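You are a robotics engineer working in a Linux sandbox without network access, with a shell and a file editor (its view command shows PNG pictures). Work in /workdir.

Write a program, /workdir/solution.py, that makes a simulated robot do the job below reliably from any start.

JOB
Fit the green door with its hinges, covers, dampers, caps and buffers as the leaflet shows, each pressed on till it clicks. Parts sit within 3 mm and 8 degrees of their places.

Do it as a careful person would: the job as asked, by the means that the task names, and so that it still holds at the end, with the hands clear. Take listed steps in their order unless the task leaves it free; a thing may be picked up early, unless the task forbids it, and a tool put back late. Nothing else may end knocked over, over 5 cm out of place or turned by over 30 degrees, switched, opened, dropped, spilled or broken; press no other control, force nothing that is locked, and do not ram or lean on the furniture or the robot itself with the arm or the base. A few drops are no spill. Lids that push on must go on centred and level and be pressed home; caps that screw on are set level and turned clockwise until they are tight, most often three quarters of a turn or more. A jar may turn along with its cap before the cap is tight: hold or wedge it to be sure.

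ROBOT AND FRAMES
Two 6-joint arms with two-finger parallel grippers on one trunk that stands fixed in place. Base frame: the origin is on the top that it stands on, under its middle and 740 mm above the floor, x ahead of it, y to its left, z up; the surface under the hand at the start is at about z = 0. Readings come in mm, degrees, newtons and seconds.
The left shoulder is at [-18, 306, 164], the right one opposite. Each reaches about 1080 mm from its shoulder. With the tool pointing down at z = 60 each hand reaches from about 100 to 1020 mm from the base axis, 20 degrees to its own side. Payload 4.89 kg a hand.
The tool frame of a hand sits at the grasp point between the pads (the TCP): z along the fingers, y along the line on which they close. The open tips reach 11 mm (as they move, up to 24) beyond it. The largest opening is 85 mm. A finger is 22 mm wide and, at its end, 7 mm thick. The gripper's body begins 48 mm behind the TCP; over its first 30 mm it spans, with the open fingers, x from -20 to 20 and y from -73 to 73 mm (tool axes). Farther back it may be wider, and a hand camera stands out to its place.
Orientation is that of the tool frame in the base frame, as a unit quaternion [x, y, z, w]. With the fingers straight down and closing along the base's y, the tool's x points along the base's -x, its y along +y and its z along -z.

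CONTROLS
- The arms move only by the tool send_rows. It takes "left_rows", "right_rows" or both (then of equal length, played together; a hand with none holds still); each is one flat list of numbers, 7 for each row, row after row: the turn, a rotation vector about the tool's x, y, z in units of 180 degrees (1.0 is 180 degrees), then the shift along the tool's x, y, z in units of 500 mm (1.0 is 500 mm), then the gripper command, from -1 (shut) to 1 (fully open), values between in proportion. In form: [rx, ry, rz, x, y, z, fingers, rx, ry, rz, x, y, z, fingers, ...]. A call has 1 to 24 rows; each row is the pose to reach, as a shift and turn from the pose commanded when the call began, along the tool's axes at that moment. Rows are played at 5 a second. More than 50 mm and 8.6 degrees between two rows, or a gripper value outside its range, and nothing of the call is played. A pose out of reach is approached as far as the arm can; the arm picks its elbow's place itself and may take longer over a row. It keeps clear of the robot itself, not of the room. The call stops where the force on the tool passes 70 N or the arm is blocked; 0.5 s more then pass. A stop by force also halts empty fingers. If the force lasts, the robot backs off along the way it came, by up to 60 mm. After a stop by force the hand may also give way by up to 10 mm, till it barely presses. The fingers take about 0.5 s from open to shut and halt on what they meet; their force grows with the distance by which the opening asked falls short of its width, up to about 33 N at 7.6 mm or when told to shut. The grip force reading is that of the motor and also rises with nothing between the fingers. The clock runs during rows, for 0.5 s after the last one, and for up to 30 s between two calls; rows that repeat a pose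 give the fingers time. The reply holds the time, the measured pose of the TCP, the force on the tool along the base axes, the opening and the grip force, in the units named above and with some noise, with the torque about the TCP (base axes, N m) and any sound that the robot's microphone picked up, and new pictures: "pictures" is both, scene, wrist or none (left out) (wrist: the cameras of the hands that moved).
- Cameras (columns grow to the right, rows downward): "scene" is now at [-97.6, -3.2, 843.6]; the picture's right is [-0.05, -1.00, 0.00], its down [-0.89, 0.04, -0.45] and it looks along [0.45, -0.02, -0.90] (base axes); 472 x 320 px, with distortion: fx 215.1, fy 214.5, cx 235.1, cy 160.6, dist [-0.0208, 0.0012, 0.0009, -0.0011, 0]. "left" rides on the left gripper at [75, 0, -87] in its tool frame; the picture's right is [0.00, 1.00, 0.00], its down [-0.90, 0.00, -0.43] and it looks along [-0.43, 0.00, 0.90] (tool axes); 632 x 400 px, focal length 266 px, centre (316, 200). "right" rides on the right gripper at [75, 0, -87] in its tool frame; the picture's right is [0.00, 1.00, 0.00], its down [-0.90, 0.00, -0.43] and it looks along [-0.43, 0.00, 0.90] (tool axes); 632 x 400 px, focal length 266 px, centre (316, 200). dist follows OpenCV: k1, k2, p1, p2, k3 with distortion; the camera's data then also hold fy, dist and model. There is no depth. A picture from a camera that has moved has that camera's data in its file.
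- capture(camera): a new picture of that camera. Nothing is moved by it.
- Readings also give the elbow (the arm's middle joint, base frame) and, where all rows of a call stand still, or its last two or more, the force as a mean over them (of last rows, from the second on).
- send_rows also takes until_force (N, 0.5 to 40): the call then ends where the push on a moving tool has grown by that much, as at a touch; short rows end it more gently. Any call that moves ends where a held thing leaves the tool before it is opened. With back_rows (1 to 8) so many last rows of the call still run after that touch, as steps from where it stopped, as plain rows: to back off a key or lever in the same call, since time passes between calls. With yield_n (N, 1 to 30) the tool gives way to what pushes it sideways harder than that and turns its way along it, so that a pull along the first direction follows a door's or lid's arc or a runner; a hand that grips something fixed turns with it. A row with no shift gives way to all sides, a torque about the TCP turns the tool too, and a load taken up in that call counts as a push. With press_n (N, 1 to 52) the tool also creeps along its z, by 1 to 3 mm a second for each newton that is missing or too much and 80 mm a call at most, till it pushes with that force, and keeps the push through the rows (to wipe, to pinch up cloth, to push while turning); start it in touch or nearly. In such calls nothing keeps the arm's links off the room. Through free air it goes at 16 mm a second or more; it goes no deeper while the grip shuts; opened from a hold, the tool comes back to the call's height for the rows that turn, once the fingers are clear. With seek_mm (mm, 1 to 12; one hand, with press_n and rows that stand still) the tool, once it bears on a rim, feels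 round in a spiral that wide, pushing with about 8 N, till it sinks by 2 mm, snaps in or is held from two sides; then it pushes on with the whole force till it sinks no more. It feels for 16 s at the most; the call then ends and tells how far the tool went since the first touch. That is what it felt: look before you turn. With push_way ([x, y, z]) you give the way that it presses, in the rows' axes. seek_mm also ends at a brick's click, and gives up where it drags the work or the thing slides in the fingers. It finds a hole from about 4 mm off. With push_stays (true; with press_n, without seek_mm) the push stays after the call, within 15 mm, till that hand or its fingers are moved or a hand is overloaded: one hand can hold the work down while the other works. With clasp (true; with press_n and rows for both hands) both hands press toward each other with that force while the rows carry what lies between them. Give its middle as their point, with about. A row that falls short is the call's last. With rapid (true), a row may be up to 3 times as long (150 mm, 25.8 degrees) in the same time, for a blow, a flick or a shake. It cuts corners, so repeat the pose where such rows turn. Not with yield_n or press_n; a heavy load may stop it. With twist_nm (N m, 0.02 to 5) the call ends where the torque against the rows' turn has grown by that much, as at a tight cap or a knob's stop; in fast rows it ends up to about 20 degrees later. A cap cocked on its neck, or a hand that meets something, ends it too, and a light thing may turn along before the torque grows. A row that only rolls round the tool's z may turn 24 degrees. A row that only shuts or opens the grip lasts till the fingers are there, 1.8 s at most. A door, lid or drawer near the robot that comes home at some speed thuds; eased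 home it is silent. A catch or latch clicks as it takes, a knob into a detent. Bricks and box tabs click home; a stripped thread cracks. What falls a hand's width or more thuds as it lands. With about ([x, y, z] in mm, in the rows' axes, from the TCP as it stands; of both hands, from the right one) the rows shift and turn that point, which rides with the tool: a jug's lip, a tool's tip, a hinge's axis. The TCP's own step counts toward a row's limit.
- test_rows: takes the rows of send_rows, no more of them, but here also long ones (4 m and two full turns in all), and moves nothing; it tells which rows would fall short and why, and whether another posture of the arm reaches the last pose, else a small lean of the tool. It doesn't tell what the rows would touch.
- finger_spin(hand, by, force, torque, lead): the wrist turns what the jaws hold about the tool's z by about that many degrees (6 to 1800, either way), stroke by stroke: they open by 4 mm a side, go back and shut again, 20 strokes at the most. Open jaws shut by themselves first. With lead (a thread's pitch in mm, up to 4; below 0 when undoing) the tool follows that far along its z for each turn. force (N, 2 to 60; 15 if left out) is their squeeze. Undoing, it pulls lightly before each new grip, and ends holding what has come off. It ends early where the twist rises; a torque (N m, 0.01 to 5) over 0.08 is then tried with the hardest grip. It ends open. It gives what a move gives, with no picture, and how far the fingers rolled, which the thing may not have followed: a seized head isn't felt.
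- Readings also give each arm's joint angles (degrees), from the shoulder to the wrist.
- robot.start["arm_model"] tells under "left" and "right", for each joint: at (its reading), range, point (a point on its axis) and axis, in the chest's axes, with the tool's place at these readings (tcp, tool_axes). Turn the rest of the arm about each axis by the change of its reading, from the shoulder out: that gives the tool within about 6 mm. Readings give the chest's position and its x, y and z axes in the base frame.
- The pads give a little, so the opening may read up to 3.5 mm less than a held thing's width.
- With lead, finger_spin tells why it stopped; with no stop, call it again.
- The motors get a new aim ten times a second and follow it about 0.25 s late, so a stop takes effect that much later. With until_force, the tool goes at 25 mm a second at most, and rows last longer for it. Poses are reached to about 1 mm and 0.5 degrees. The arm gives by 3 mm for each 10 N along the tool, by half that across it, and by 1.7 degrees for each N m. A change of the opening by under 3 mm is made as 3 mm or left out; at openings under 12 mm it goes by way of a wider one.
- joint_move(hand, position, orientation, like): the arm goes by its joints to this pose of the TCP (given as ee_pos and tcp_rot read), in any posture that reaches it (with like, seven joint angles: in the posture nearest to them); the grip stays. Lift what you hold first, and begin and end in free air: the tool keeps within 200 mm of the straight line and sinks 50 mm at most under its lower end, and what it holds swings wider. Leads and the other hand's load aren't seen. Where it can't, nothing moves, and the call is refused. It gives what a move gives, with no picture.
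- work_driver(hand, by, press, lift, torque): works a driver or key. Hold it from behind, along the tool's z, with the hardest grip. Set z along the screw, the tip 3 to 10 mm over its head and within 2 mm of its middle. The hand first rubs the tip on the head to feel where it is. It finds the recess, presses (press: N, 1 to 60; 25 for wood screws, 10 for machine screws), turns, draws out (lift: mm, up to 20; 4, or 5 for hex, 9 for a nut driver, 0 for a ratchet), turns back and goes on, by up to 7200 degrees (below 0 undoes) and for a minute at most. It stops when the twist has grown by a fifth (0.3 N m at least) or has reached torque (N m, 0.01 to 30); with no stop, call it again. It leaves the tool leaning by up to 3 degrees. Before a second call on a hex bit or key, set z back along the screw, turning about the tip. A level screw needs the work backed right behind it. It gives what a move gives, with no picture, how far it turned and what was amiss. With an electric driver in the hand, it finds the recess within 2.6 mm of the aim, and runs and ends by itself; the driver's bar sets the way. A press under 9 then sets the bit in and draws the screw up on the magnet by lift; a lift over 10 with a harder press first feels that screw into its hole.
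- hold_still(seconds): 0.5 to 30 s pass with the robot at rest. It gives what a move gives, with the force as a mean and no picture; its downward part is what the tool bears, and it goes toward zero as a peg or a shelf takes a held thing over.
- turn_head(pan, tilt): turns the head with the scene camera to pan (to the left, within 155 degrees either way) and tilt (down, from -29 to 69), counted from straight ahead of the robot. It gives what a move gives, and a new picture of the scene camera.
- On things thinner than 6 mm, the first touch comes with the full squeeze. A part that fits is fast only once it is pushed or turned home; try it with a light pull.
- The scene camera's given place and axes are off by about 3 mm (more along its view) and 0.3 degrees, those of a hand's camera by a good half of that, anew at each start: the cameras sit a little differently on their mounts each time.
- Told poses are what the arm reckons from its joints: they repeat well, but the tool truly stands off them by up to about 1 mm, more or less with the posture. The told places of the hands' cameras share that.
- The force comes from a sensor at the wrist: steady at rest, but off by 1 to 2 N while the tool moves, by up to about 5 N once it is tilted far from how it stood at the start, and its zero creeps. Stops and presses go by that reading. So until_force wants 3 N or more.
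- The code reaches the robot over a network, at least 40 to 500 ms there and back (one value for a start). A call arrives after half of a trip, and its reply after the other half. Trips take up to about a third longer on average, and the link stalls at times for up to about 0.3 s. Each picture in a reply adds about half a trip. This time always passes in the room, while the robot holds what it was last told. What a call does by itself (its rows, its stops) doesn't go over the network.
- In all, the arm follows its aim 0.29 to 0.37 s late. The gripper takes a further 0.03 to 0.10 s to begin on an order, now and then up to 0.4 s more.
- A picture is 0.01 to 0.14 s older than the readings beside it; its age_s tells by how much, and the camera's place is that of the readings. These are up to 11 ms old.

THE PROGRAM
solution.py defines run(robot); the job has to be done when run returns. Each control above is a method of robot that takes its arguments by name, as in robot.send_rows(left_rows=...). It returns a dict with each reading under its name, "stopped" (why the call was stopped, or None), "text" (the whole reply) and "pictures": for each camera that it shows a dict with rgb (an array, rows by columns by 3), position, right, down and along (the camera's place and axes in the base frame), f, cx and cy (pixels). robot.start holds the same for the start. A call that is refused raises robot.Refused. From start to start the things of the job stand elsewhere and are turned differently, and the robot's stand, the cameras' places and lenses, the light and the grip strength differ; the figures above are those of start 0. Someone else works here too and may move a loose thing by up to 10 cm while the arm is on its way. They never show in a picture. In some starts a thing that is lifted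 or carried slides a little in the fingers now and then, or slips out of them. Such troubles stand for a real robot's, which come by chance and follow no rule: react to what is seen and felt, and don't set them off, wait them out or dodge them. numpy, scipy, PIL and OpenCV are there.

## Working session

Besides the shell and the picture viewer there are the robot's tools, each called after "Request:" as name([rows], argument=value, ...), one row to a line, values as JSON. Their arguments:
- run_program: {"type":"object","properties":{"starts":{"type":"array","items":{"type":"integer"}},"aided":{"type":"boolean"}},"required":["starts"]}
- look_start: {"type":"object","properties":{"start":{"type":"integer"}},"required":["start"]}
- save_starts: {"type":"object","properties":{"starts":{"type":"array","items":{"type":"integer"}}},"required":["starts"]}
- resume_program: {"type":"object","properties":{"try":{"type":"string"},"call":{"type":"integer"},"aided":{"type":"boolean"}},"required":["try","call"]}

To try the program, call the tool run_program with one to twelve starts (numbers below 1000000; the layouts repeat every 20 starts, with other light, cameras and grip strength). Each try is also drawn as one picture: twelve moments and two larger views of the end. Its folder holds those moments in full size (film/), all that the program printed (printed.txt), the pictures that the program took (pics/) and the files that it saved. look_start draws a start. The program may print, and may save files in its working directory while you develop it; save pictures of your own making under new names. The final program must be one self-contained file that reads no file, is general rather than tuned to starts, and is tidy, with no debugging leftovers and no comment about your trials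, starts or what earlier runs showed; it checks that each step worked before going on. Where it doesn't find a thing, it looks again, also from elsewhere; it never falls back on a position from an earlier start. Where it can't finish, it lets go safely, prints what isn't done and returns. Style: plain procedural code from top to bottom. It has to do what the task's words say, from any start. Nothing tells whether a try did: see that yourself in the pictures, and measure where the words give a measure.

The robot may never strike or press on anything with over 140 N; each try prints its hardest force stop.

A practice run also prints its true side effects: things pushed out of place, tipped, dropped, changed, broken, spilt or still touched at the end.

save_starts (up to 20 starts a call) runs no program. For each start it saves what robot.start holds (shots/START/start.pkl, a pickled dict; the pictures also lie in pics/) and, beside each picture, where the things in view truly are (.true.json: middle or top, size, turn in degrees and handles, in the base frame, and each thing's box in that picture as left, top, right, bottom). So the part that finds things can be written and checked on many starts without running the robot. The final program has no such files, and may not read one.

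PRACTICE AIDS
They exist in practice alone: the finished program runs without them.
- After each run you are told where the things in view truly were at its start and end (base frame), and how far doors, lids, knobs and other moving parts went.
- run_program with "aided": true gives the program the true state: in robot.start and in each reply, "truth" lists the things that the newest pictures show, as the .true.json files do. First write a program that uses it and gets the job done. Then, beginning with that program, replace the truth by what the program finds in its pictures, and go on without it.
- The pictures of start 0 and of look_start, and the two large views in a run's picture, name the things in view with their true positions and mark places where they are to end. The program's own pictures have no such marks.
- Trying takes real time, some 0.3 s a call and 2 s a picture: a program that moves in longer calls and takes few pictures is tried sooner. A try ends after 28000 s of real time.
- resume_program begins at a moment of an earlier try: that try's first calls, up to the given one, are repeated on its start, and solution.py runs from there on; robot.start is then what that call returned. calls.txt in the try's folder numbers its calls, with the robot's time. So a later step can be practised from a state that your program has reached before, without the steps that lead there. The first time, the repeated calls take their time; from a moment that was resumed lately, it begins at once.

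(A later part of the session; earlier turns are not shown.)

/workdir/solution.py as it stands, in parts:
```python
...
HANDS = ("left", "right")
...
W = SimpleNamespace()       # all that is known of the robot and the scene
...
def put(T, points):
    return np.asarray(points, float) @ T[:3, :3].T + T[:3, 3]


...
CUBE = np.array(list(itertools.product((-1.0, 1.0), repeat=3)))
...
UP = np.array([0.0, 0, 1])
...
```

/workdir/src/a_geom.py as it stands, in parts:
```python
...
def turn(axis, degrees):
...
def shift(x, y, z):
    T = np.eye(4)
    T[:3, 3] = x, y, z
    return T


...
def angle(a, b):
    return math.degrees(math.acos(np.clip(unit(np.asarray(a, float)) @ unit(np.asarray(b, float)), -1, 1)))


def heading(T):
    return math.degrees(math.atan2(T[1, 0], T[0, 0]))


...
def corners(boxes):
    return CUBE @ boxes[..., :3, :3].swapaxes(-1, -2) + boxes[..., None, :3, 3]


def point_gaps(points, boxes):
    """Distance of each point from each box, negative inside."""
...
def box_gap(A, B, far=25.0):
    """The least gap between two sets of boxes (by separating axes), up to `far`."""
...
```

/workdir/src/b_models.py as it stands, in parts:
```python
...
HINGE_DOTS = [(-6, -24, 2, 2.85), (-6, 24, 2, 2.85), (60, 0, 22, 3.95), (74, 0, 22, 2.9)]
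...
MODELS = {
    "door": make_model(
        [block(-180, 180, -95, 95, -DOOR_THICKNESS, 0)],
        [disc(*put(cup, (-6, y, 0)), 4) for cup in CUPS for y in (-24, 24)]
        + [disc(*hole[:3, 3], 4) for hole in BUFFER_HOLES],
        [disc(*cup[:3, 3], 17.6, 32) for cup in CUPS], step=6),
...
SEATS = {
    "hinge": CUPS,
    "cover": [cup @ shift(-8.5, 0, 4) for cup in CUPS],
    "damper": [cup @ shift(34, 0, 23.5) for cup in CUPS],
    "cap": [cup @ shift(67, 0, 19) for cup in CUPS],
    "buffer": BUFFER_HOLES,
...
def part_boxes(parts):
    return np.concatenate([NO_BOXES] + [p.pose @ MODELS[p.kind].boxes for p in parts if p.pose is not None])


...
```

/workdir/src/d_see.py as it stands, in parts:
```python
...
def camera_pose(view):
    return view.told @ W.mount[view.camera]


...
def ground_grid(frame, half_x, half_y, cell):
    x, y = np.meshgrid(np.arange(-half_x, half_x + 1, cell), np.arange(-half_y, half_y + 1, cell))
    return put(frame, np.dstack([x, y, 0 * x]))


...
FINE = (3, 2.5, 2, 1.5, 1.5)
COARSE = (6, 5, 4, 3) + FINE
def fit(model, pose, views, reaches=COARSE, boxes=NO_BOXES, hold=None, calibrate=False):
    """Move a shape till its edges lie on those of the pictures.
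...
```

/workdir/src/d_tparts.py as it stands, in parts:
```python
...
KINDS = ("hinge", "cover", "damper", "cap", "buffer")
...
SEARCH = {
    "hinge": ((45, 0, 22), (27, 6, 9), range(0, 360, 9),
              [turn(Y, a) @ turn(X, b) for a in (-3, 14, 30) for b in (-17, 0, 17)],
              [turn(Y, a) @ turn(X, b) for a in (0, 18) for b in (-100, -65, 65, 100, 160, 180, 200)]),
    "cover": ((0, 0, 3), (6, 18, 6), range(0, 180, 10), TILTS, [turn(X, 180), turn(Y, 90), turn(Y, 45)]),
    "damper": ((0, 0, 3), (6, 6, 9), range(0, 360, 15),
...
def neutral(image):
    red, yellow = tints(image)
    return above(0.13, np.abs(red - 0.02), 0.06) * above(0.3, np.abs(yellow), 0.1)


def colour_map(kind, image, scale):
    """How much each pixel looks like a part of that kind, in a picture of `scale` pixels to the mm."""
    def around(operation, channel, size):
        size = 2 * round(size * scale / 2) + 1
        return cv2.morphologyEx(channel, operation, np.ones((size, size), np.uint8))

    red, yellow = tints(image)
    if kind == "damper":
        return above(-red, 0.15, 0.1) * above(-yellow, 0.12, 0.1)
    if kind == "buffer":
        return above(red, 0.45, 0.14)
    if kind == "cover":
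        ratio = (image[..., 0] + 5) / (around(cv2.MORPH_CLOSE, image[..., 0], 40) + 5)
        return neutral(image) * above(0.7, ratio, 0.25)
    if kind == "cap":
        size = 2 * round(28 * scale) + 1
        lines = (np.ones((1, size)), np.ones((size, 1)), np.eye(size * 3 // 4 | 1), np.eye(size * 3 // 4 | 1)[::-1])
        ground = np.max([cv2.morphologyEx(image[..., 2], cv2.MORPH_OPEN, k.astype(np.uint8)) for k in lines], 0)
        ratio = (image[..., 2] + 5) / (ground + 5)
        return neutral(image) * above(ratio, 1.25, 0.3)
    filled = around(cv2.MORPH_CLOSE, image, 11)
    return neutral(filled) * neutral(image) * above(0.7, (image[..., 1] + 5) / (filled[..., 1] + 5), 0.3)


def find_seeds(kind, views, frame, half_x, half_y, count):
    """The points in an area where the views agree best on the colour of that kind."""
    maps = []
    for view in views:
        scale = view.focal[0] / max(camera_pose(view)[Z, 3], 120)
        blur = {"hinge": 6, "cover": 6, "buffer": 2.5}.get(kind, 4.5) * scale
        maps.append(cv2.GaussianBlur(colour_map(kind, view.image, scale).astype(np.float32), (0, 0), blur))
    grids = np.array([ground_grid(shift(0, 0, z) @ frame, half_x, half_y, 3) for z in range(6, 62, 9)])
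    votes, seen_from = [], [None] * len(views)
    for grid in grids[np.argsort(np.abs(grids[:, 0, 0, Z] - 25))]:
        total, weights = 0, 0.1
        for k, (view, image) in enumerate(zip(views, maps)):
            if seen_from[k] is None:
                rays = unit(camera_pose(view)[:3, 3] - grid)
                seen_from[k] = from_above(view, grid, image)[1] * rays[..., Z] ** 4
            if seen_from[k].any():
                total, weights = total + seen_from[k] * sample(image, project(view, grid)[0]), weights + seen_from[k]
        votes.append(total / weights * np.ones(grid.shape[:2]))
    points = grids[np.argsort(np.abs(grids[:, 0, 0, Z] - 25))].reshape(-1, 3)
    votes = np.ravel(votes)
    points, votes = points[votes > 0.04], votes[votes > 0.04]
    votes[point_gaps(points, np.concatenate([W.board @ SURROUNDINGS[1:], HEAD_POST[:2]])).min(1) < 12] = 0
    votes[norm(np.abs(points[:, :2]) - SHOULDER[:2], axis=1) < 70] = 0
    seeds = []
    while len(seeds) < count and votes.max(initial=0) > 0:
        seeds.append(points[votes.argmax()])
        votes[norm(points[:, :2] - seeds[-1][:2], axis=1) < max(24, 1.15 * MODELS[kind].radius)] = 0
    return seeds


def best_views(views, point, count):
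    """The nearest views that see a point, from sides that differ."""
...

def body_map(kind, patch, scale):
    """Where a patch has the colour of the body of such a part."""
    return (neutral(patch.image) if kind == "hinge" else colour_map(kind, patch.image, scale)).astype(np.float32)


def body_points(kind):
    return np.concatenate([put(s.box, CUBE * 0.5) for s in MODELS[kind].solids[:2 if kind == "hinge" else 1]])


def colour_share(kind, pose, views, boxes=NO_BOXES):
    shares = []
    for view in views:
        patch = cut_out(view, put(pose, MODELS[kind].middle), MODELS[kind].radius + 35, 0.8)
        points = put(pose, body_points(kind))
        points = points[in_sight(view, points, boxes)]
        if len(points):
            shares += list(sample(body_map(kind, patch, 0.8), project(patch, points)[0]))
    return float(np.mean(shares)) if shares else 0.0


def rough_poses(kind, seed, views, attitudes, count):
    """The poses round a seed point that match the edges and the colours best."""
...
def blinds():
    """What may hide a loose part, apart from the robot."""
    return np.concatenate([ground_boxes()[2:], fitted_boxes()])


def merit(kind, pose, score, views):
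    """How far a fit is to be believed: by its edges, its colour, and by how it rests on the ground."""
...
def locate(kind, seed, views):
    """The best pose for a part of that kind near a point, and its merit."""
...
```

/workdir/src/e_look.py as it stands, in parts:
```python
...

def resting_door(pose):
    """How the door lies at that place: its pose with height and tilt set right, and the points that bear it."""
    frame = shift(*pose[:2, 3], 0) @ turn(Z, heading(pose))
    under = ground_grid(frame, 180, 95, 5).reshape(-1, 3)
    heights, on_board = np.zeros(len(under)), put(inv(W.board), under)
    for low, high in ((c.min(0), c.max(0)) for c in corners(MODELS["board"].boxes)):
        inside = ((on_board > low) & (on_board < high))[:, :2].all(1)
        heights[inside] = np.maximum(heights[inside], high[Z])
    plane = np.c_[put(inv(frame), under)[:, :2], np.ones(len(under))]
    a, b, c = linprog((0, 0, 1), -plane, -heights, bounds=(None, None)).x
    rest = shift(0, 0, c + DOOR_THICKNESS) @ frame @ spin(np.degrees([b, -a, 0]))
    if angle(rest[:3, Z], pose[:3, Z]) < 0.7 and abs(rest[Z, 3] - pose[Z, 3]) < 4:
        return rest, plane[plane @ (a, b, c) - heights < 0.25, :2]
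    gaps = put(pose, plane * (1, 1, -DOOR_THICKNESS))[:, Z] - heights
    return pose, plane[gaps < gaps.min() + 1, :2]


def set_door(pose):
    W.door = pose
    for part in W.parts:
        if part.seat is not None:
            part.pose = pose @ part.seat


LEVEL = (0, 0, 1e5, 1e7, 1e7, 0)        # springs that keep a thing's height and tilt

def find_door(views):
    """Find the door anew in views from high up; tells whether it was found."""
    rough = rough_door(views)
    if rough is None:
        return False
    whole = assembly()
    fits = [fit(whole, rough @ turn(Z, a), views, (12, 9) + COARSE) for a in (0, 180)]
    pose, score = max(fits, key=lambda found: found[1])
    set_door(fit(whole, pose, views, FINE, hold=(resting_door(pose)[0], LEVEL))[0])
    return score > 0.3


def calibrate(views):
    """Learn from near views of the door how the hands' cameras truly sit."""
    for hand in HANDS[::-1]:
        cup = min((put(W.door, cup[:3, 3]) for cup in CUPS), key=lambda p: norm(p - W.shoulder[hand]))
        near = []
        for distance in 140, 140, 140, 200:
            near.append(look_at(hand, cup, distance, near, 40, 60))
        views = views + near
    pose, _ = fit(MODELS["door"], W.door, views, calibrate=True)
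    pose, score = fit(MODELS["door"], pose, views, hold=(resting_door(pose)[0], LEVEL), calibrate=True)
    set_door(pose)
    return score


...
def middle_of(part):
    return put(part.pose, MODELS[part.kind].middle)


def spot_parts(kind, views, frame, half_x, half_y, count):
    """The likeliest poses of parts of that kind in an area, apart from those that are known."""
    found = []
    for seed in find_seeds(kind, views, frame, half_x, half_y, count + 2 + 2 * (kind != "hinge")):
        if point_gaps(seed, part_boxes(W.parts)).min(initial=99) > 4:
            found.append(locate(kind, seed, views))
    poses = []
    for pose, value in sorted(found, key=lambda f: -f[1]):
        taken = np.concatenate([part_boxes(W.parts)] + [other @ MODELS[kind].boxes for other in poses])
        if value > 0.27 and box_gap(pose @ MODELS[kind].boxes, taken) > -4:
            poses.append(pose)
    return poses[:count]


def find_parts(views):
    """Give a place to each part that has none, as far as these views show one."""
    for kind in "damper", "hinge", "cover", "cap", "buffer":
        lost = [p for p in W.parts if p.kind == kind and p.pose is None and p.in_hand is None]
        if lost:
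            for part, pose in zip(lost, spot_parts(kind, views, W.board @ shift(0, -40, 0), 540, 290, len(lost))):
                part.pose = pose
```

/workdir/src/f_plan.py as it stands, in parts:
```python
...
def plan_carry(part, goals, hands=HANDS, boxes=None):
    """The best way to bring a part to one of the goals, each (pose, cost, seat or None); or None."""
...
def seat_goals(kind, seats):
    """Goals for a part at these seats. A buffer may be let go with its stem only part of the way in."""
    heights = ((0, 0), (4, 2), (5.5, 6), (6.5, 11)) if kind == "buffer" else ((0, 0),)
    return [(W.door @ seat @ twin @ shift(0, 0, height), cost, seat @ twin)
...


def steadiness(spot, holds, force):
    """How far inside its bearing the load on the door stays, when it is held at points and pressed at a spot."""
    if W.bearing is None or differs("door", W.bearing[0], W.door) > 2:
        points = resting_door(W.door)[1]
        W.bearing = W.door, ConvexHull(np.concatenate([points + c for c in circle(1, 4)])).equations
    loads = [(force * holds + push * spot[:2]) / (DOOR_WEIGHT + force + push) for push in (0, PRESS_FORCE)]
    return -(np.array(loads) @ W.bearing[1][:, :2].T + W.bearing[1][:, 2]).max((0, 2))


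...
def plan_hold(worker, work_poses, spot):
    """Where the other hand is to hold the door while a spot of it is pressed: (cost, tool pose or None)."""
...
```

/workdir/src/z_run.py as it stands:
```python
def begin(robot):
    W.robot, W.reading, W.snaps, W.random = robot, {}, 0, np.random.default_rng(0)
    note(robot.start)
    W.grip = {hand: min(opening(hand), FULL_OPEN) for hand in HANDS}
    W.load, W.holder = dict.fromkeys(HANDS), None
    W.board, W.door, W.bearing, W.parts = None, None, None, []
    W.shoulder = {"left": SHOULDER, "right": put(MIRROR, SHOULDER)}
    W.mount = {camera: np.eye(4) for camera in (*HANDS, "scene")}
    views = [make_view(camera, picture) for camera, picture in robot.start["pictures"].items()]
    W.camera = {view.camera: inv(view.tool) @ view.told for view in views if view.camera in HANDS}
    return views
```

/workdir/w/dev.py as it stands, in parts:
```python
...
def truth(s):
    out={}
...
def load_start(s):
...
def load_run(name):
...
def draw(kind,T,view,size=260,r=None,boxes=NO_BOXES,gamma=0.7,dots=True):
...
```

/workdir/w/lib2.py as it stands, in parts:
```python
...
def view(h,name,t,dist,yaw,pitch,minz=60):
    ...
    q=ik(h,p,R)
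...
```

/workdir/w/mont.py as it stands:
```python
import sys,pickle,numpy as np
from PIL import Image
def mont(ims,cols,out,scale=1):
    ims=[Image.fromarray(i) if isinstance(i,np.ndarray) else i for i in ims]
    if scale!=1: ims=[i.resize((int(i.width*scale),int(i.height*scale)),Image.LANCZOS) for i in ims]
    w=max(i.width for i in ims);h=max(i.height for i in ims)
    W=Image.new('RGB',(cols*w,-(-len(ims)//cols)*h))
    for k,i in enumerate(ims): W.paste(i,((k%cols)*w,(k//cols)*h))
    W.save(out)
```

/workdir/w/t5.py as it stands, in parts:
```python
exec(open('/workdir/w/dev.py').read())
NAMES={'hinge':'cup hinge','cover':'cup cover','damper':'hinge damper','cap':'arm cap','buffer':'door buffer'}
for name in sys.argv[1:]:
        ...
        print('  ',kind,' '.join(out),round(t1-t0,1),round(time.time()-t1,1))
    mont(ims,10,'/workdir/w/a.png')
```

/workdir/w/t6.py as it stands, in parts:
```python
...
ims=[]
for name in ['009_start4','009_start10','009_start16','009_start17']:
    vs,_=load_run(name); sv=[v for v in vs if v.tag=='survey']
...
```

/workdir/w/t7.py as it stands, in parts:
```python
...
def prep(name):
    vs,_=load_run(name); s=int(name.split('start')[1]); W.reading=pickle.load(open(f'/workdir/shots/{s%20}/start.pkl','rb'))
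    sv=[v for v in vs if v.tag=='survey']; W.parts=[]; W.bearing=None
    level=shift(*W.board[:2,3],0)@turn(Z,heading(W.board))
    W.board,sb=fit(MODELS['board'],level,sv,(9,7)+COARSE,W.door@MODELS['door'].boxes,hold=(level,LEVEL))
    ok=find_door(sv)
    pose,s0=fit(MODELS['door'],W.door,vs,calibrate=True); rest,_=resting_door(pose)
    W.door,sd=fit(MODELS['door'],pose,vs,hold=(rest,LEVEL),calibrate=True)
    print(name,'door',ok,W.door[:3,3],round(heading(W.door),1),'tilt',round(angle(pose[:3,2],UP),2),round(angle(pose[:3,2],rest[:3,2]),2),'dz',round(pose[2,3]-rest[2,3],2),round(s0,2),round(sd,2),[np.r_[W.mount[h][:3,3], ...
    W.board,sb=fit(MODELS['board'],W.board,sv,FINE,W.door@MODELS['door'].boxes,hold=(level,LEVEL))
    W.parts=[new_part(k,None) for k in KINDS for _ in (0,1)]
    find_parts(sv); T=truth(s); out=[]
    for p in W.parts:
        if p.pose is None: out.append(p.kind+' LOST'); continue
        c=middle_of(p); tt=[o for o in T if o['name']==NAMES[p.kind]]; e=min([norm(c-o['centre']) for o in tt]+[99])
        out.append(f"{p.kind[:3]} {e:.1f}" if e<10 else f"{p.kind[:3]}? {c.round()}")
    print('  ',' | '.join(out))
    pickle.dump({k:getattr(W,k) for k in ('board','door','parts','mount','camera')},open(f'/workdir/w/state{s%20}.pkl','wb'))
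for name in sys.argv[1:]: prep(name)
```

```bash
cd /workdir; cat > w/t8.py <<'E'
exec(open('/workdir/w/dev.py').read())
for name in ['009_start4','009_start16','009_start17','009_start10']:
    vs,_=load_run(name); s=int(name.split('start')[1]); vars(W).update(pickle.load(open(f'/workdir/w/state{s}.pkl','rb')))
    pose,s0=fit(MODELS['door'],W.door,vs,calibrate=True); rest,b=resting_door(pose)
    for T in pose,rest:
        L=inv(W.board)@T; n=L[:3,2]; p=L[:3,3]-19*n
        z=lambda x,y: p[2]-(n[0]*(x-p[0])+n[1]*(y-p[1]))/n[2]
        c=put(L,[(x,y,-19) for x in (-180,180) for y in (-95,95)])
        print(name,np.degrees(n[:2]),'strip',np.array([z(x,y) for x in (-140,-100,100) for y in (-125,55)]),'corners',c.round(1).tolist())
vs,_=load_run('009_start16'); vars(W).update(pickle.load(open(f'/workdir/w/state16.pkl','rb'))); sv=[v for v in vs if v.tag=='survey']
print([o for o in truth(16) if o['name']=='cup hinge'])
for seed in find_seeds('hinge',sv,W.board@shift(0,-40,0),540,290,6): P,m=locate('hinge',seed,sv); print(seed,m,P[:3,3])
E
python3 w/t8.py
```

```text
009_start4 [2.3  0.61] strip [16.93 15.   15.32 13.39  7.27  5.34] corners [[-202.0, 100.6, 17.0], [-16.3, 139.8, 9.1], [-127.7, -251.6, 17.8], [58.1, -212.4, 9.9]]
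009_start4 [2.36 0.  ] strip [16.63 16.63 14.98 14.98  6.73  6.73] corners [[-202.0, 100.8, 19.2], [-16.3, 140.0, 11.5], [-127.7, -251.5, 16.1], [58.0, -212.2, 8.5]]
009_start16 [2.4  0.24] strip [14.05 13.31 12.38 11.63  3.98  3.24] corners [[20.8, -208.6, 7.7], [-167.9, -229.9, 15.7], [-19.5, 149.1, 7.9], [-208.1, 127.9, 15.9]]
009_start16 [2.99 0.  ] strip [17.07 17.06 14.98 14.97  4.52  4.51] corners [[20.5, -208.6, 8.7], [-168.1, -229.8, 18.5], [-19.7, 149.2, 10.8], [-208.2, 128.0, 20.6]]
009_start17 [ 2.41 -0.2 ] strip [14.9  15.53 13.22 13.85  4.8   5.42] corners [[-143.6, 128.0, 15.9], [44.9, 105.7, 7.9], [-185.8, -229.6, 16.5], [2.7, -251.8, 8.5]]
009_start17 [ 2.38 -0.02] strip [16.63 16.68 14.97 15.02  6.67  6.72] corners [[-143.6, 127.9, 16.8], [44.9, 105.7, 9.0], [-185.8, -229.6, 18.5], [2.7, -251.9, 10.7]]
009_start10 [ 1.89 -0.15] strip [15.47 15.95 14.15 14.63  7.55  8.04] corners [[-89.0, 120.6, 14.4], [100.2, 104.6, 8.2], [-119.3, -238.1, 14.5], [69.9, -254.1, 8.2]]
009_start10 [ 1.85 -0.16] strip [16.15 16.64 14.86 15.35  8.39  8.88] corners [[-89.0, 120.6, 15.2], [100.3, 104.6, 9.0], [-119.3, -238.1, 15.2], [69.9, -254.1, 9.0]]
[{'name': 'cup hinge', 'centre': [531.0, 479.0, 17.0], 'size': [62.0, 101.0, 36.0], 'yaw': -21.0, 'tilt': 36, 'foot_top_z': [-28.0, 62.0], 'box': [499, 52, 596, 110]}, {'name': 'cup hinge', 'centre': [255.0, -253.0, 22.0], 'size': [62.0, 101.0, 36.0], 'yaw': -73.0, 'tilt': 16, 'foot_top_z': [-10.0, 53.0]}]
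[536.59 447.32  24.  ] 0.26796897484969956 [529.28 476.52  25.4 ]
[ 261.46 -252.02   33.  ] 0.5429813024393992 [ 224.85 -262.65   24.35]
[ 132.59 -363.18   60.  ] 0.1595189673069995 [ 118.5  -341.03   37.29]
[515.76 306.29  33.  ] 0.29721882074385747 [524.73 232.55  49.22]
[209.81 269.91  15.  ] 0.14293175077531273 [145.73 250.19   6.45]
[131.56 464.81  60.  ] 0.2246829719323974 [ 57.46 453.15  39.02]
```

```bash
cd /workdir; python3 - <<'E'
p='src/d_tparts.py'; s=open(p).read()
s=s.replace("for a in (-3, 14, 30) for b in (-17, 0, 17)]","for a in (0, 16, 30) for b in (-36, -18, 0, 18, 36)]")
s=s.replace('''def body_map(kind, patch, scale):
    """Where a patch has the colour of the body of such a part."""
    return (neutral(patch.image) if kind == "hinge" else colour_map(kind, patch.image, scale)).astype(np.float32)


def body_points(kind):
    return np.concatenate([put(s.box, CUBE * 0.5) for s in MODELS[kind].solids[:2 if kind == "hinge" else 1]])
''','''def body_map(kind, patch):
    return cv2.dilate(colour_map(kind, patch.image, 0.8).astype(np.float32), np.ones((3, 3)))


def body_points(kind):
    """Points of a part that show its colour; of a hinge, its dark marks."""
    if kind == "hinge":
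        return np.array([dot[:3] for dot in HINGE_DOTS] + [(29, 0, 22), (39, 0, 22)], float)
    return put(MODELS[kind].boxes[0], CUBE * 0.6)
''').replace("body_map(kind, patch, 0.8)","body_map(kind, patch)")
open(p,'w').write(s)
p='src/d_see.py'; s=open(p).read()
s=s.replace("return view.told @ W.mount[view.camera]","return W.rise @ view.told @ W.mount[view.camera]")
open(p,'w').write(s)
p='src/z_run.py'; s=open(p).read()
s=s.replace("    W.mount = {camera: np.eye(4) for camera in (*HANDS, \"scene\")}","    W.mount, W.rise = {camera: np.eye(4) for camera in (*HANDS, \"scene\")}, np.eye(4)")
open(p,'w').write(s)
p='src/e_look.py'; s=open(p).read()
a=s.index("def resting_door"); b=s.index("def set_door")
s=s[:a]+'''def door_bearing():
    """The points of the door's underside, in its own x and y, that rest on the board."""
    under = ground_grid(np.eye(4), 180, 95, 5).reshape(-1, 3)
    heights, on_board = np.zeros(len(under)), put(inv(W.board) @ W.door, under)
    for low, high in ((c.min(0), c.max(0)) for c in corners(MODELS["board"].boxes)):
        inside = ((on_board > low) & (on_board < high))[:, :2].all(1)
        heights[inside] = np.maximum(heights[inside], high[Z])
    plane = under + UP
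    lowest = linprog((0, 0, 1), -plane, -heights, bounds=(None, None)).x
    return under[plane @ lowest - heights < 0.25, :2]


'''+s[b:]
s=s.replace('''    set_door(fit(whole, pose, views, FINE, hold=(resting_door(pose)[0], LEVEL))[0])
''','''    set_door(pose)
''')
s=s.replace('''    pose, _ = fit(MODELS["door"], W.door, views, calibrate=True)
    pose, score = fit(MODELS["door"], pose, views, hold=(resting_door(pose)[0], LEVEL), calibrate=True)
    set_door(pose)
    return score
''','''    door, score = fit(MODELS["door"], W.door, views, COARSE + COARSE, calibrate=True)
    board, _ = fit(MODELS["board"], W.board, views, COARSE, door @ MODELS["door"].boxes, (W.board, FLAT))
    W.rise = shift(0, 0, -board[Z, 3]) @ W.rise
    W.board = shift(0, 0, -board[Z, 3]) @ board
    set_door(shift(0, 0, -board[Z, 3]) @ door)
    return score
''')
s=s.replace("LEVEL = (0, 0, 1e5, 1e7, 1e7, 0)        # springs that keep a thing's height and tilt","FLAT = (0, 0, 0, 1e7, 1e7, 0)           # springs that keep a thing's tilt\nLEVEL = (0, 0, 1e5, 1e7, 1e7, 0)        # and its height too")
open(p,'w').write(s)
p='src/f_plan.py'; s=open(p).read()
s=s.replace("points = resting_door(W.door)[1]","points = door_bearing()")
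open(p,'w').write(s)
p='w/t7.py'; s=open(p).read()
a=s.index("    pose,s0="); b=s.index("    W.parts=[new")
s=s[:a]+'''    door, score = fit(MODELS["door"], W.door, vs, COARSE + COARSE, calibrate=True)
    board, sb = fit(MODELS["board"], W.board, vs, COARSE, door @ MODELS["door"].boxes, (W.board, FLAT))
    W.rise = shift(0, 0, -board[Z, 3]); W.board=W.rise@board; W.door=W.rise@door
    print(name,'door',ok,W.door[:3,3],round(heading(W.door),1),'tilt',round(angle(door[:3,2],UP),2),'rise',round(W.rise[2,3],2),round(score,2),round(sb,2),W.board[:2,3])
'''+s[b:]
s=s.replace("W.bearing=None","W.bearing=None; W.rise=np.eye(4)").replace("'mount','camera')","'mount','camera','rise')")
s=s.replace('''f"{p.kind[:3]} {e:.1f}" if e<10''','''f"{p.kind[:3]} {e:.1f} m{merit(p.kind,p.pose,fit(MODELS[p.kind],p.pose,best_views(sv,c,4),(1.5,),blinds())[1],best_views(sv,c,4)):.2f}" if e<10''')
open(p,'w').write(s)
E
(python3 w/t7.py 008_start{0,1,2,3} 009_start4 > w/o1 &  python3 w/t7.py 009_start{8,10,12,16,17} > w/o2; wait); cat w/o1 w/o2
```

```text
008_start0 door True [329.29 -35.42  34.64] 90.5 tilt 0.09 rise 2.16 0.66 0.62 [365.45 -10.68]
   hin 1.7 m0.54 | hin 2.0 m0.51 | cov 1.9 m0.78 | cov 1.5 m0.75 | dam 1.1 m0.71 | dam 1.2 m0.68 | cap 2.6 m0.81 | cap 1.5 m0.79 | buf? [174. 316.   6.] | buf 4.5 m0.44
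008_start1 door True [255.96  57.65  35.  ] -53.1 tilt 0.05 rise 1.62 0.71 0.65 [314.92  39.41]
   hin 0.8 m0.61 | hin 1.0 m0.59 | cov 0.8 m0.77 | cov 0.2 m0.74 | dam 0.7 m0.81 | dam 1.1 m0.80 | cap 0.8 m0.87 | cap 1.4 m0.76 | buf? [237. 350.  16.] | buf? [ 195. -273.   17.]
008_start2 door True [313.61  51.75  34.71] 93.6 tilt 0.03 rise 0.2 0.64 0.63 [364.5   89.47]
   hin 1.2 m0.59 | hin 1.3 m0.56 | cov 0.9 m0.83 | cov 0.9 m0.78 | dam 0.9 m0.82 | dam 0.8 m0.80 | cap 1.0 m0.72 | cap 2.2 m0.72 | buf 1.8 m0.71 | buf 1.0 m0.67
008_start3 door True [329.98  90.1   34.72] -90.2 tilt 0.05 rise 0.71 0.66 0.63 [364.9  89.9]
   hin 1.1 m0.55 | hin 0.8 m0.43 | cov 1.3 m0.78 | cov 0.4 m0.68 | dam 0.8 m0.80 | dam 0.9 m0.75 | cap 1.4 m0.78 | cap 1.4 m0.78 | buf 0.6 m0.63 | buf? [266. 317.  14.]
009_start4 door True [309.67 160.93  33.09] -168.3 tilt 2.38 rise 0.67 0.63 0.62 [364.84  89.5 ]
   hin 1.0 m0.57 | hin 1.8 m0.56 | cov 1.8 m0.82 | cov 1.8 m0.72 | dam 0.9 m0.69 | dam 1.0 m0.76 | cap 1.6 m0.76 | cap 1.1 m0.71 | buf? [ 251. -188.   17.] | buf 0.7 m0.53
009_start8 door True [280.02  90.09  34.62] -89.9 tilt 0.07 rise 1.53 0.66 0.63 [314.85  90.  ]
   hin 1.0 m0.61 | hin 1.3 m0.50 | cov 0.6 m0.85 | cov 0.3 m0.80 | dam 0.3 m0.82 | dam 0.4 m0.64 | cap 0.8 m0.81 | cap 2.1 m0.80 | buf? [158. 208.   9.] | buf? [ 170. -184.   16.]
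009_start10 door True [248.18  -1.42  32.28] 175.2 tilt 1.89 rise 1.97 0.66 0.68 [315.06  -9.98]
   hin 0.8 m0.62 | hin 0.5 m0.58 | cov 0.6 m0.80 | cov 0.6 m0.72 | dam 0.5 m0.82 | dam 0.4 m0.75 | cap 0.7 m0.85 | cap 1.0 m0.76 | buf? [166. 292.  16.] | buf 1.4 m0.70
009_start12 door True [414.25  37.76  34.93] -91.6 tilt 0.08 rise 1.41 0.69 0.64 [365.14  39.42]
   hin 1.2 m0.59 | hin 1.0 m0.51 | cov 0.9 m0.85 | cov 1.6 m0.76 | dam 1.0 m0.78 | dam 1.6 m0.71 | cap 0.5 m0.74 | cap 1.4 m0.71 | buf? [237. 406.  17.] | buf 1.0 m0.45
009_start16 door True [325.61 182.93  32.65] 6.5 tilt 2.42 rise 1.9 0.65 0.6 [365.29  90.62]
   hin 1.3 m0.54 | hinge LOST | cov? [239. 455.  13.] | cov? [324. -22.   4.] | dam 0.9 m0.80 | dam 2.1 m0.62 | cap? [365. 501.  11.] | cap 1.2 m0.77 | buf? [298. 375.  17.] | buf 0.8 m0.50
009_start17 door True [302.61  59.96  32.9 ] 173.3 tilt 2.42 rise 1.72 0.69 0.69 [364.55  -9.35]
   hin 1.0 m0.59 | hin 1.3 m0.57 | cov 0.9 m0.83 | cov? [ 333. -137.   11.] | dam 0.6 m0.81 | dam 0.9 m0.75 | cap 1.8 m0.88 | cap 0.8 m0.79 | buf 1.3 m0.78 | buf 1.4 m0.72
```

```bash
cd /workdir; python3 - <<'E'
p='src/d_tparts.py'; s=open(p).read()
s=s.replace('''    seeds = []
''','''    if kind == "cover":
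        votes[point_gaps(points * (1, 1, 0) + 12 * UP, W.board @ MODELS["board"].boxes[1:3]).min(1) < 12] = 0
    seeds = []
''').replace("< 70] = 0","< 95] = 0")
open(p,'w').write(s)
p='src/e_look.py'; s=open(p).read()
s=s.replace('''    W.rise = shift(0, 0, -board[Z, 3]) @ W.rise
    W.board = shift(0, 0, -board[Z, 3]) @ board
    set_door(shift(0, 0, -board[Z, 3]) @ door)
''','''    W.board = shift(0, 0, -board[Z, 3]) @ board
    W.rise = shift(0, 0, -board[Z, 3] - BOARD_SHADOW)
    set_door(W.rise @ door)
''').replace("FLAT = (","BOARD_SHADOW = 0.6                      # the shadow at its foot makes the board seem that much lower\nFLAT = (")
open(p,'w').write(s)
p='w/t7.py'; s=open(p).read()
s=s.replace("W.rise = shift(0, 0, -board[Z, 3]); W.board=W.rise@board;","W.rise = shift(0, 0, -board[Z, 3]-0.6); W.board=shift(0,0,0.6)@W.rise@board;")
open(p,'w').write(s)
E
cat > w/t8.py <<'E'
exec(open('/workdir/w/dev.py').read())
vs,_=load_run('009_start16'); vars(W).update(pickle.load(open(f'/workdir/w/state16.pkl','rb'))); sv=[v for v in vs if v.tag=='survey']; W.parts=[]
seed=find_seeds('hinge',sv,W.board@shift(0,-40,0),540,290,6)[0]; bv=best_views(sv,seed,4); ims=[]; print(seed)
for P in rough_poses('hinge',seed,bv[:3],SEARCH['hinge'][3],3):
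    P2,sc=fit(MODELS['hinge'],P,bv,(4,4,3,3,2,2,1.5,1.5),blinds()); print(put(P2,MODELS['hinge'].middle),Rotation.from_matrix(P[:3,:3]).as_euler('ZYX',degrees=True),Rotation.from_matrix(P2[:3,:3]).as_euler('ZYX',degrees=True),sc,colour_share('hinge',P2,bv),merit('hinge',P2,sc,bv))
    ims+=[draw('hinge',P2,v,230) for v in bv]
mont(ims+[draw('hinge',P2,v,230,dots=False) for v in bv],8,'/workdir/w/a.png')
E
python3 w/t8.py
```

```text
[535.27 448.11  24.  ]
[500.38 452.59  19.5 ] [-27.  30. -36.] [-24.77  35.65 -39.57] 0.25405363736879827 0.4883063733577728 0.09691290652638769
[502.14 442.34  29.94] [-18.  30. -36.] [-20.99  32.87 -40.15] 0.25204206958345965 0.3789746165275574 0.16892705128968788
[524.52 440.32  -0.83] [117.   0.  36.] [114.03   5.5   42.53] 0.22699578175252272 0.4474146366119385 0.08263388368090868
```

View /workdir/w/a.png

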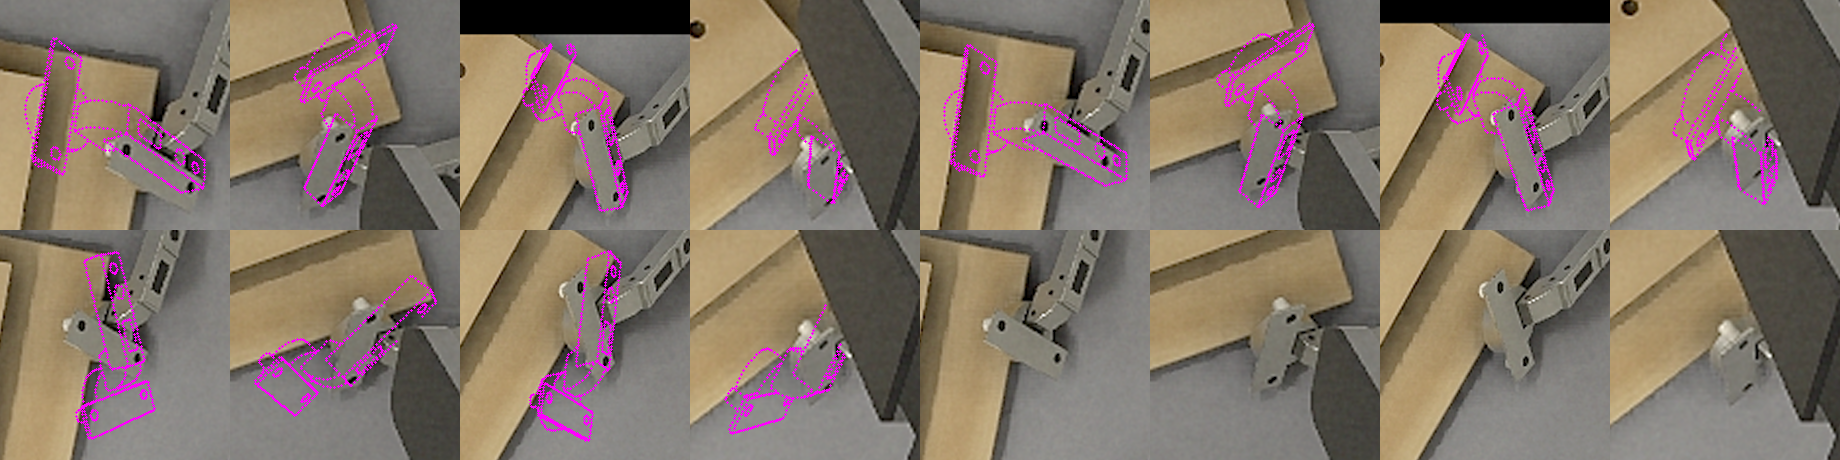

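```bash
cd /workdir; python3 - <<'E'
p='src/d_tparts.py'; s=open(p).read()
s=s.replace("< max(24, 1.15 * MODELS[kind].radius)] = 0","< 26] = 0")
s=s.replace('"hinge": ((45, 0, 22), (27, 6, 9)','"hinge": ((45, 0, 20), (33, 9, 9)')
s=s.replace('"cover": ((0, 0, 3), (6, 18, 6)','"cover": ((0, 0, 3), (6, 24, 6)')
open(p,'w').write(s)
p='src/e_look.py'; s=open(p).read()
a=s.index("def spot_parts"); b=s.index("def find_parts")
s=s[:a]+'''def spot_parts(kind, views, frame, half_x, half_y, count):
    """The likeliest poses of parts of that kind in an area, apart from those that are known."""
    boxes, found, sure = MODELS[kind].boxes, [], []
    for seed in find_seeds(kind, views, frame, half_x, half_y, 4 + 3 * count):
        taken = np.concatenate([part_boxes(W.parts)] + [pose @ boxes for pose in sure])
        if len(sure) < count and point_gaps(seed, taken).min(initial=99) > 6:
            pose, value = locate(kind, seed, views)
            if value > 0.28 and box_gap(pose @ boxes, taken) > -5:
                found.append((pose, value))
                sure += [pose] * (value > 0.5)
    poses = []
    for pose, _ in sorted(found, key=lambda f: -f[1]):
        if all(box_gap(pose @ boxes, other @ boxes) > -3 for other in poses):
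            poses.append(pose)
    return poses[:count]


'''+s[b:]
open(p,'w').write(s)
E
time (python3 w/t7.py 008_start{0,1,2,3} 009_start4 > w/o1 &  python3 w/t7.py 009_start{8,10,12,16,17} > w/o2; wait); cat w/o1 w/o2 | grep -v door
cat > w/t9.py <<'E'
exec(open('/workdir/w/dev.py').read())
for s in map(int,sys.argv[1:]):
    load_start(s); vars(W).update(pickle.load(open(f'/workdir/w/state{s}.pkl','rb'))); print('--',s)
    for kind in KINDS:
        free=list(SEATS[kind])
        for p in [p for p in W.parts if p.kind==kind]:
            t=time.time()
            if kind=='buffer': p.pose=min((p.pose@turn(Z,a) for a in range(0,360,3)),key=lambda T:abs(T[2,1]))
            seat=min(free,key=lambda T:-(W.door@T)[1,3]*np.sign(middle_of(p)[1]-W.door[1,3])); free=[f for f in free if f is not seat]
            pl=plan_carry(p,seat_goals(kind,[seat]))
            if pl is None: print('  ',kind,middle_of(p).round(),'NONE',round(time.time()-t,1))
            else:
                a=p.pose@pl.grasp; b=pl.goal@pl.grasp
                h=plan_hold(pl.hand,[b],put(seat,PRESS_SPOTS[kind]))
                print(f"   {kind} {pl.hand[0]} c{pl.cost:.0f} w{pl.width:.0f}/{pl.gape:.0f} t{angle(a[:3,2],-UP):.0f}/{angle(b[:3,2],-UP):.0f} dz{(inv(W.door@seat)@pl.goal)[2,3]:.0f} h{h[0]:.0f} {time.time()-t:.1f}s",end=';')
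            p.seat=seat; p.pose=W.door@seat
    print()
E
(python3 w/t9.py 0 1 2 3 4 > w/o1 &  python3 w/t9.py 8 10 12 16 17 > w/o2; wait); cat w/o1 w/o2
```

```text
-- 0
   hinge r c10 w16/36 t22/0 dz0 h0 0.7s;   hinge r c1 w16/36 t3/0 dz0 h0 0.1s;   cover r c16 w23/43 t11/0 dz-0 h0 0.8s;   cover r c20 w69/85 t6/0 dz0 h0 0.1s;   damper [ 187. -292.   13.] NONE 1.0
   damper l c14 w39/59 t4/0 dz-0 h2 0.1s;   cap l c10 w22/42 t3/0 dz0 h2 1.7s;   cap l c12 w22/42 t1/0 dz0 h4 0.7s;   buffer [174. 316.   6.] NONE 0.3
   buffer [ 474. -395.   14.] NONE 1.7

-- 1
   hinge l c3 w16/36 t3/0 dz0 h2 0.2s;   hinge r c7 w16/36 t4/0 dz0 h4 0.5s;   cover l c30 w69/85 t15/0 dz-0 h10 0.7s;   cover r c19 w23/43 t4/0 dz-0 h0 0.7s;   damper l c3 w23/43 t2/0 dz0 h2 0.2s;   damper r c8 w23/43 t1/0 dz0 h5 0.4s;   cap r c41 w22/42 t15/15 dz0 h11 0.5s;   cap l c14 w22/42 t2/0 dz0 h7 0.4s;   buffer l c66 w14/34 t28/60 dz6 h6 0.3s;   buffer r c36 w14/34 t58/30 dz6 h0 0.3s;
-- 2
   hinge [194. 416.  16.] NONE 0.2
   hinge r c5 w16/36 t2/15 dz0 h1 0.2s;   cover r c10 w69/85 t11/0 dz0 h1 0.2s;   cover l c6 w69/85 t3/0 dz0 h0 0.1s;   damper l c3 w23/43 t3/0 dz0 h2 0.2s;   damper r c2 w23/43 t5/0 dz0 h1 0.3s;   cap r c11 w22/42 t4/0 dz0 h3 0.4s;   cap r c7 w22/42 t12/15 dz0 h1 0.8s;   buffer [503. -79.  17.] NONE 0.5
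   buffer [381. 431.  16.] NONE 0.1

-- 3
   hinge r c2 w16/36 t9/0 dz0 h0 0.1s;   hinge l c4 w16/36 t10/15 dz0 h0 0.1s;   cover r c19 w69/85 t15/0 dz0 h0 0.2s;   cover r c26 w69/85 t10/15 dz0 h0 0.2s;   damper r c2 w23/43 t2/0 dz0 h2 0.4s;   damper l c5 w23/43 t1/0 dz0 h2 0.4s;   cap l c6 w22/42 t4/0 dz0 h2 0.2s;   cap r c5 w22/42 t1/0 dz0 h2 0.3s;   buffer [ 417. -170.   19.] NONE 0.1
   buffer [266. 317.  14.] NONE 0.1

-- 4
   hinge l c20 w16/36 t8/2 dz0 h12 2.2s;   hinge r c6 w16/36 t4/2 dz0 h5 1.0s;   cover l c24 w69/85 t8/2 dz0 h9 0.8s;   cover l c33 w23/43 t5/2 dz0 h10 0.5s;   damper r c8 w23/43 t3/2 dz0 h7 0.7s;   damper r c16 w23/43 t2/2 dz0 h11 0.6s;   cap r c6 w22/42 t0/2 dz0 h5 0.3s;   cap [315. 381.  15.] NONE 1.0
   buffer r c62 w14/34 t32/62 dz6 h9 0.8s;   buffer [524. 446.   7.] NONE 0.0

-- 8
   hinge l c3 w16/36 t16/0 dz0 h0 0.6s;   hinge r c0 w16/36 t2/0 dz0 h0 0.1s;   cover r c65 w23/43 t27/30 dz0 h0 1.0s;   cover r c8 w69/85 t4/0 dz0 h0 0.2s;   damper l c10 w23/43 t13/15 dz-0 h2 1.1s;   damper [ 146. -253.   20.] NONE 0.2
   cap [172. 390.  15.] NONE 0.9
   cap r c7 w22/42 t8/0 dz0 h2 0.4s;   buffer [158. 208.   9.] NONE 0.2
   buffer l c31 w14/34 t21/45 dz4 h4 3.7s;
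-- 10
   hinge r c7 w16/36 t10/2 dz0 h3 0.2s;   hinge r c0 w16/36 t0/2 dz0 h0 0.1s;   cover l c25 w69/85 t11/2 dz0 h0 0.2s;   cover r c11 w69/85 t4/2 dz0 h4 0.2s;   damper r c7 w23/43 t3/2 dz0 h2 0.4s;   damper [384. 408.  12.] NONE 0.1
   cap r c8 w22/42 t3/2 dz0 h2 0.4s;   cap r c14 w22/42 t15/13 dz0 h2 0.6s;   buffer [166. 292.  16.] NONE 0.1
   buffer [ 422. -348.   17.] NONE 0.1

-- 12
   hinge l c11 w16/36 t2/15 dz0 h9 1.4s;   hinge r c12 w16/36 t9/15 dz0 h9 1.3s;   cover r c24 w69/85 t5/0 dz0 h14 1.2s;   cover r c22 w23/43 t12/0 dz0 h9 1.0s;   damper [317. 269.  20.] NONE 2.3
   damper [ 312. -236.   20.] NONE 2.7
   cap [356. 412.  15.] NONE 0.6
   cap [ 230. -300.   16.] NONE 0.5
   buffer [237. 406.  17.] NONE 0.1
   buffer [ 282. -164.   17.] NONE 0.1

-- 16
   hinge l c19 w16/36 t3/17 dz0 h11 1.8s;Traceback (most recent call last):
  File "/workdir/w/t7.py", line 21, in <module>
    for name in sys.argv[1:]: prep(name)
                              ~~~~^^^^^^
  File "/workdir/w/t7.py", line 14, in prep
    find_parts(sv); T=truth(s); out=[]
    ~~~~~~~~~~^^^^
  File "/workdir/src/e_look.py", line 148, in find_parts
    for part, pose in zip(lost, spot_parts(kind, views, W.board @ shift(0, -40, 0), 540, 290, len(lost))):
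                                ~~~~~~~~~~^^^^^^^^^^^^^^^^^^^^^^^^^^^^^^^^^^^^^^^^^^^^^^^^^^^^^^^^^^^^^^
  File "/workdir/src/e_look.py", line 135, in spot_parts
    sure += [pose] * (value > 0.5)
            ~~~~~~~^~~~~~~~~~~~~~~
TypeError: can't multiply sequence by non-int of type 'numpy.bool'
Traceback (most recent call last):
  File "/workdir/w/t7.py", line 21, in <module>
    for name in sys.argv[1:]: prep(name)
                              ~~~~^^^^^^
  File "/workdir/w/t7.py", line 14, in prep
    find_parts(sv); T=truth(s); out=[]
    ~~~~~~~~~~^^^^
  File "/workdir/src/e_look.py", line 148, in find_parts
    for part, pose in zip(lost, spot_parts(kind, views, W.board @ shift(0, -40, 0), 540, 290, len(lost))):
                                ~~~~~~~~~~^^^^^^^^^^^^^^^^^^^^^^^^^^^^^^^^^^^^^^^^^^^^^^^^^^^^^^^^^^^^^^
  File "/workdir/src/e_look.py", line 135, in spot_parts
    sure += [pose] * (value > 0.5)
            ~~~~~~~^~~~~~~~~~~~~~~
TypeError: can't multiply sequence by non-int of type 'numpy.bool'

real	0m4.164s
user	0m6.494s
sys	0m0.249s
Traceback (most recent call last):
  File "/workdir/w/t9.py", line 9, in <module>
    seat=min(free,key=lambda T:-(W.door@T)[1,3]*np.sign(middle_of(p)[1]-W.door[1,3])); free=[f for f in free if f is not seat]
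  File "/workdir/w/t9.py", line 9, in <lambda>
    seat=min(free,key=lambda T:-(W.door@T)[1,3]*np.sign(middle_of(p)[1]-W.door[1,3])); free=[f for f in free if f is not seat]
                                                        ~~~~~~~~~^^^
  File "/workdir/src/e_look.py", line 123, in middle_of
    return put(part.pose, MODELS[part.kind].middle)
  File "/workdir/src/a_geom.py", line 62, in put
    return np.asarray(points, float) @ T[:3, :3].T + T[:3, 3]
                                       ~^^^^^^^^
TypeError: 'NoneType' object is not subscriptable
```

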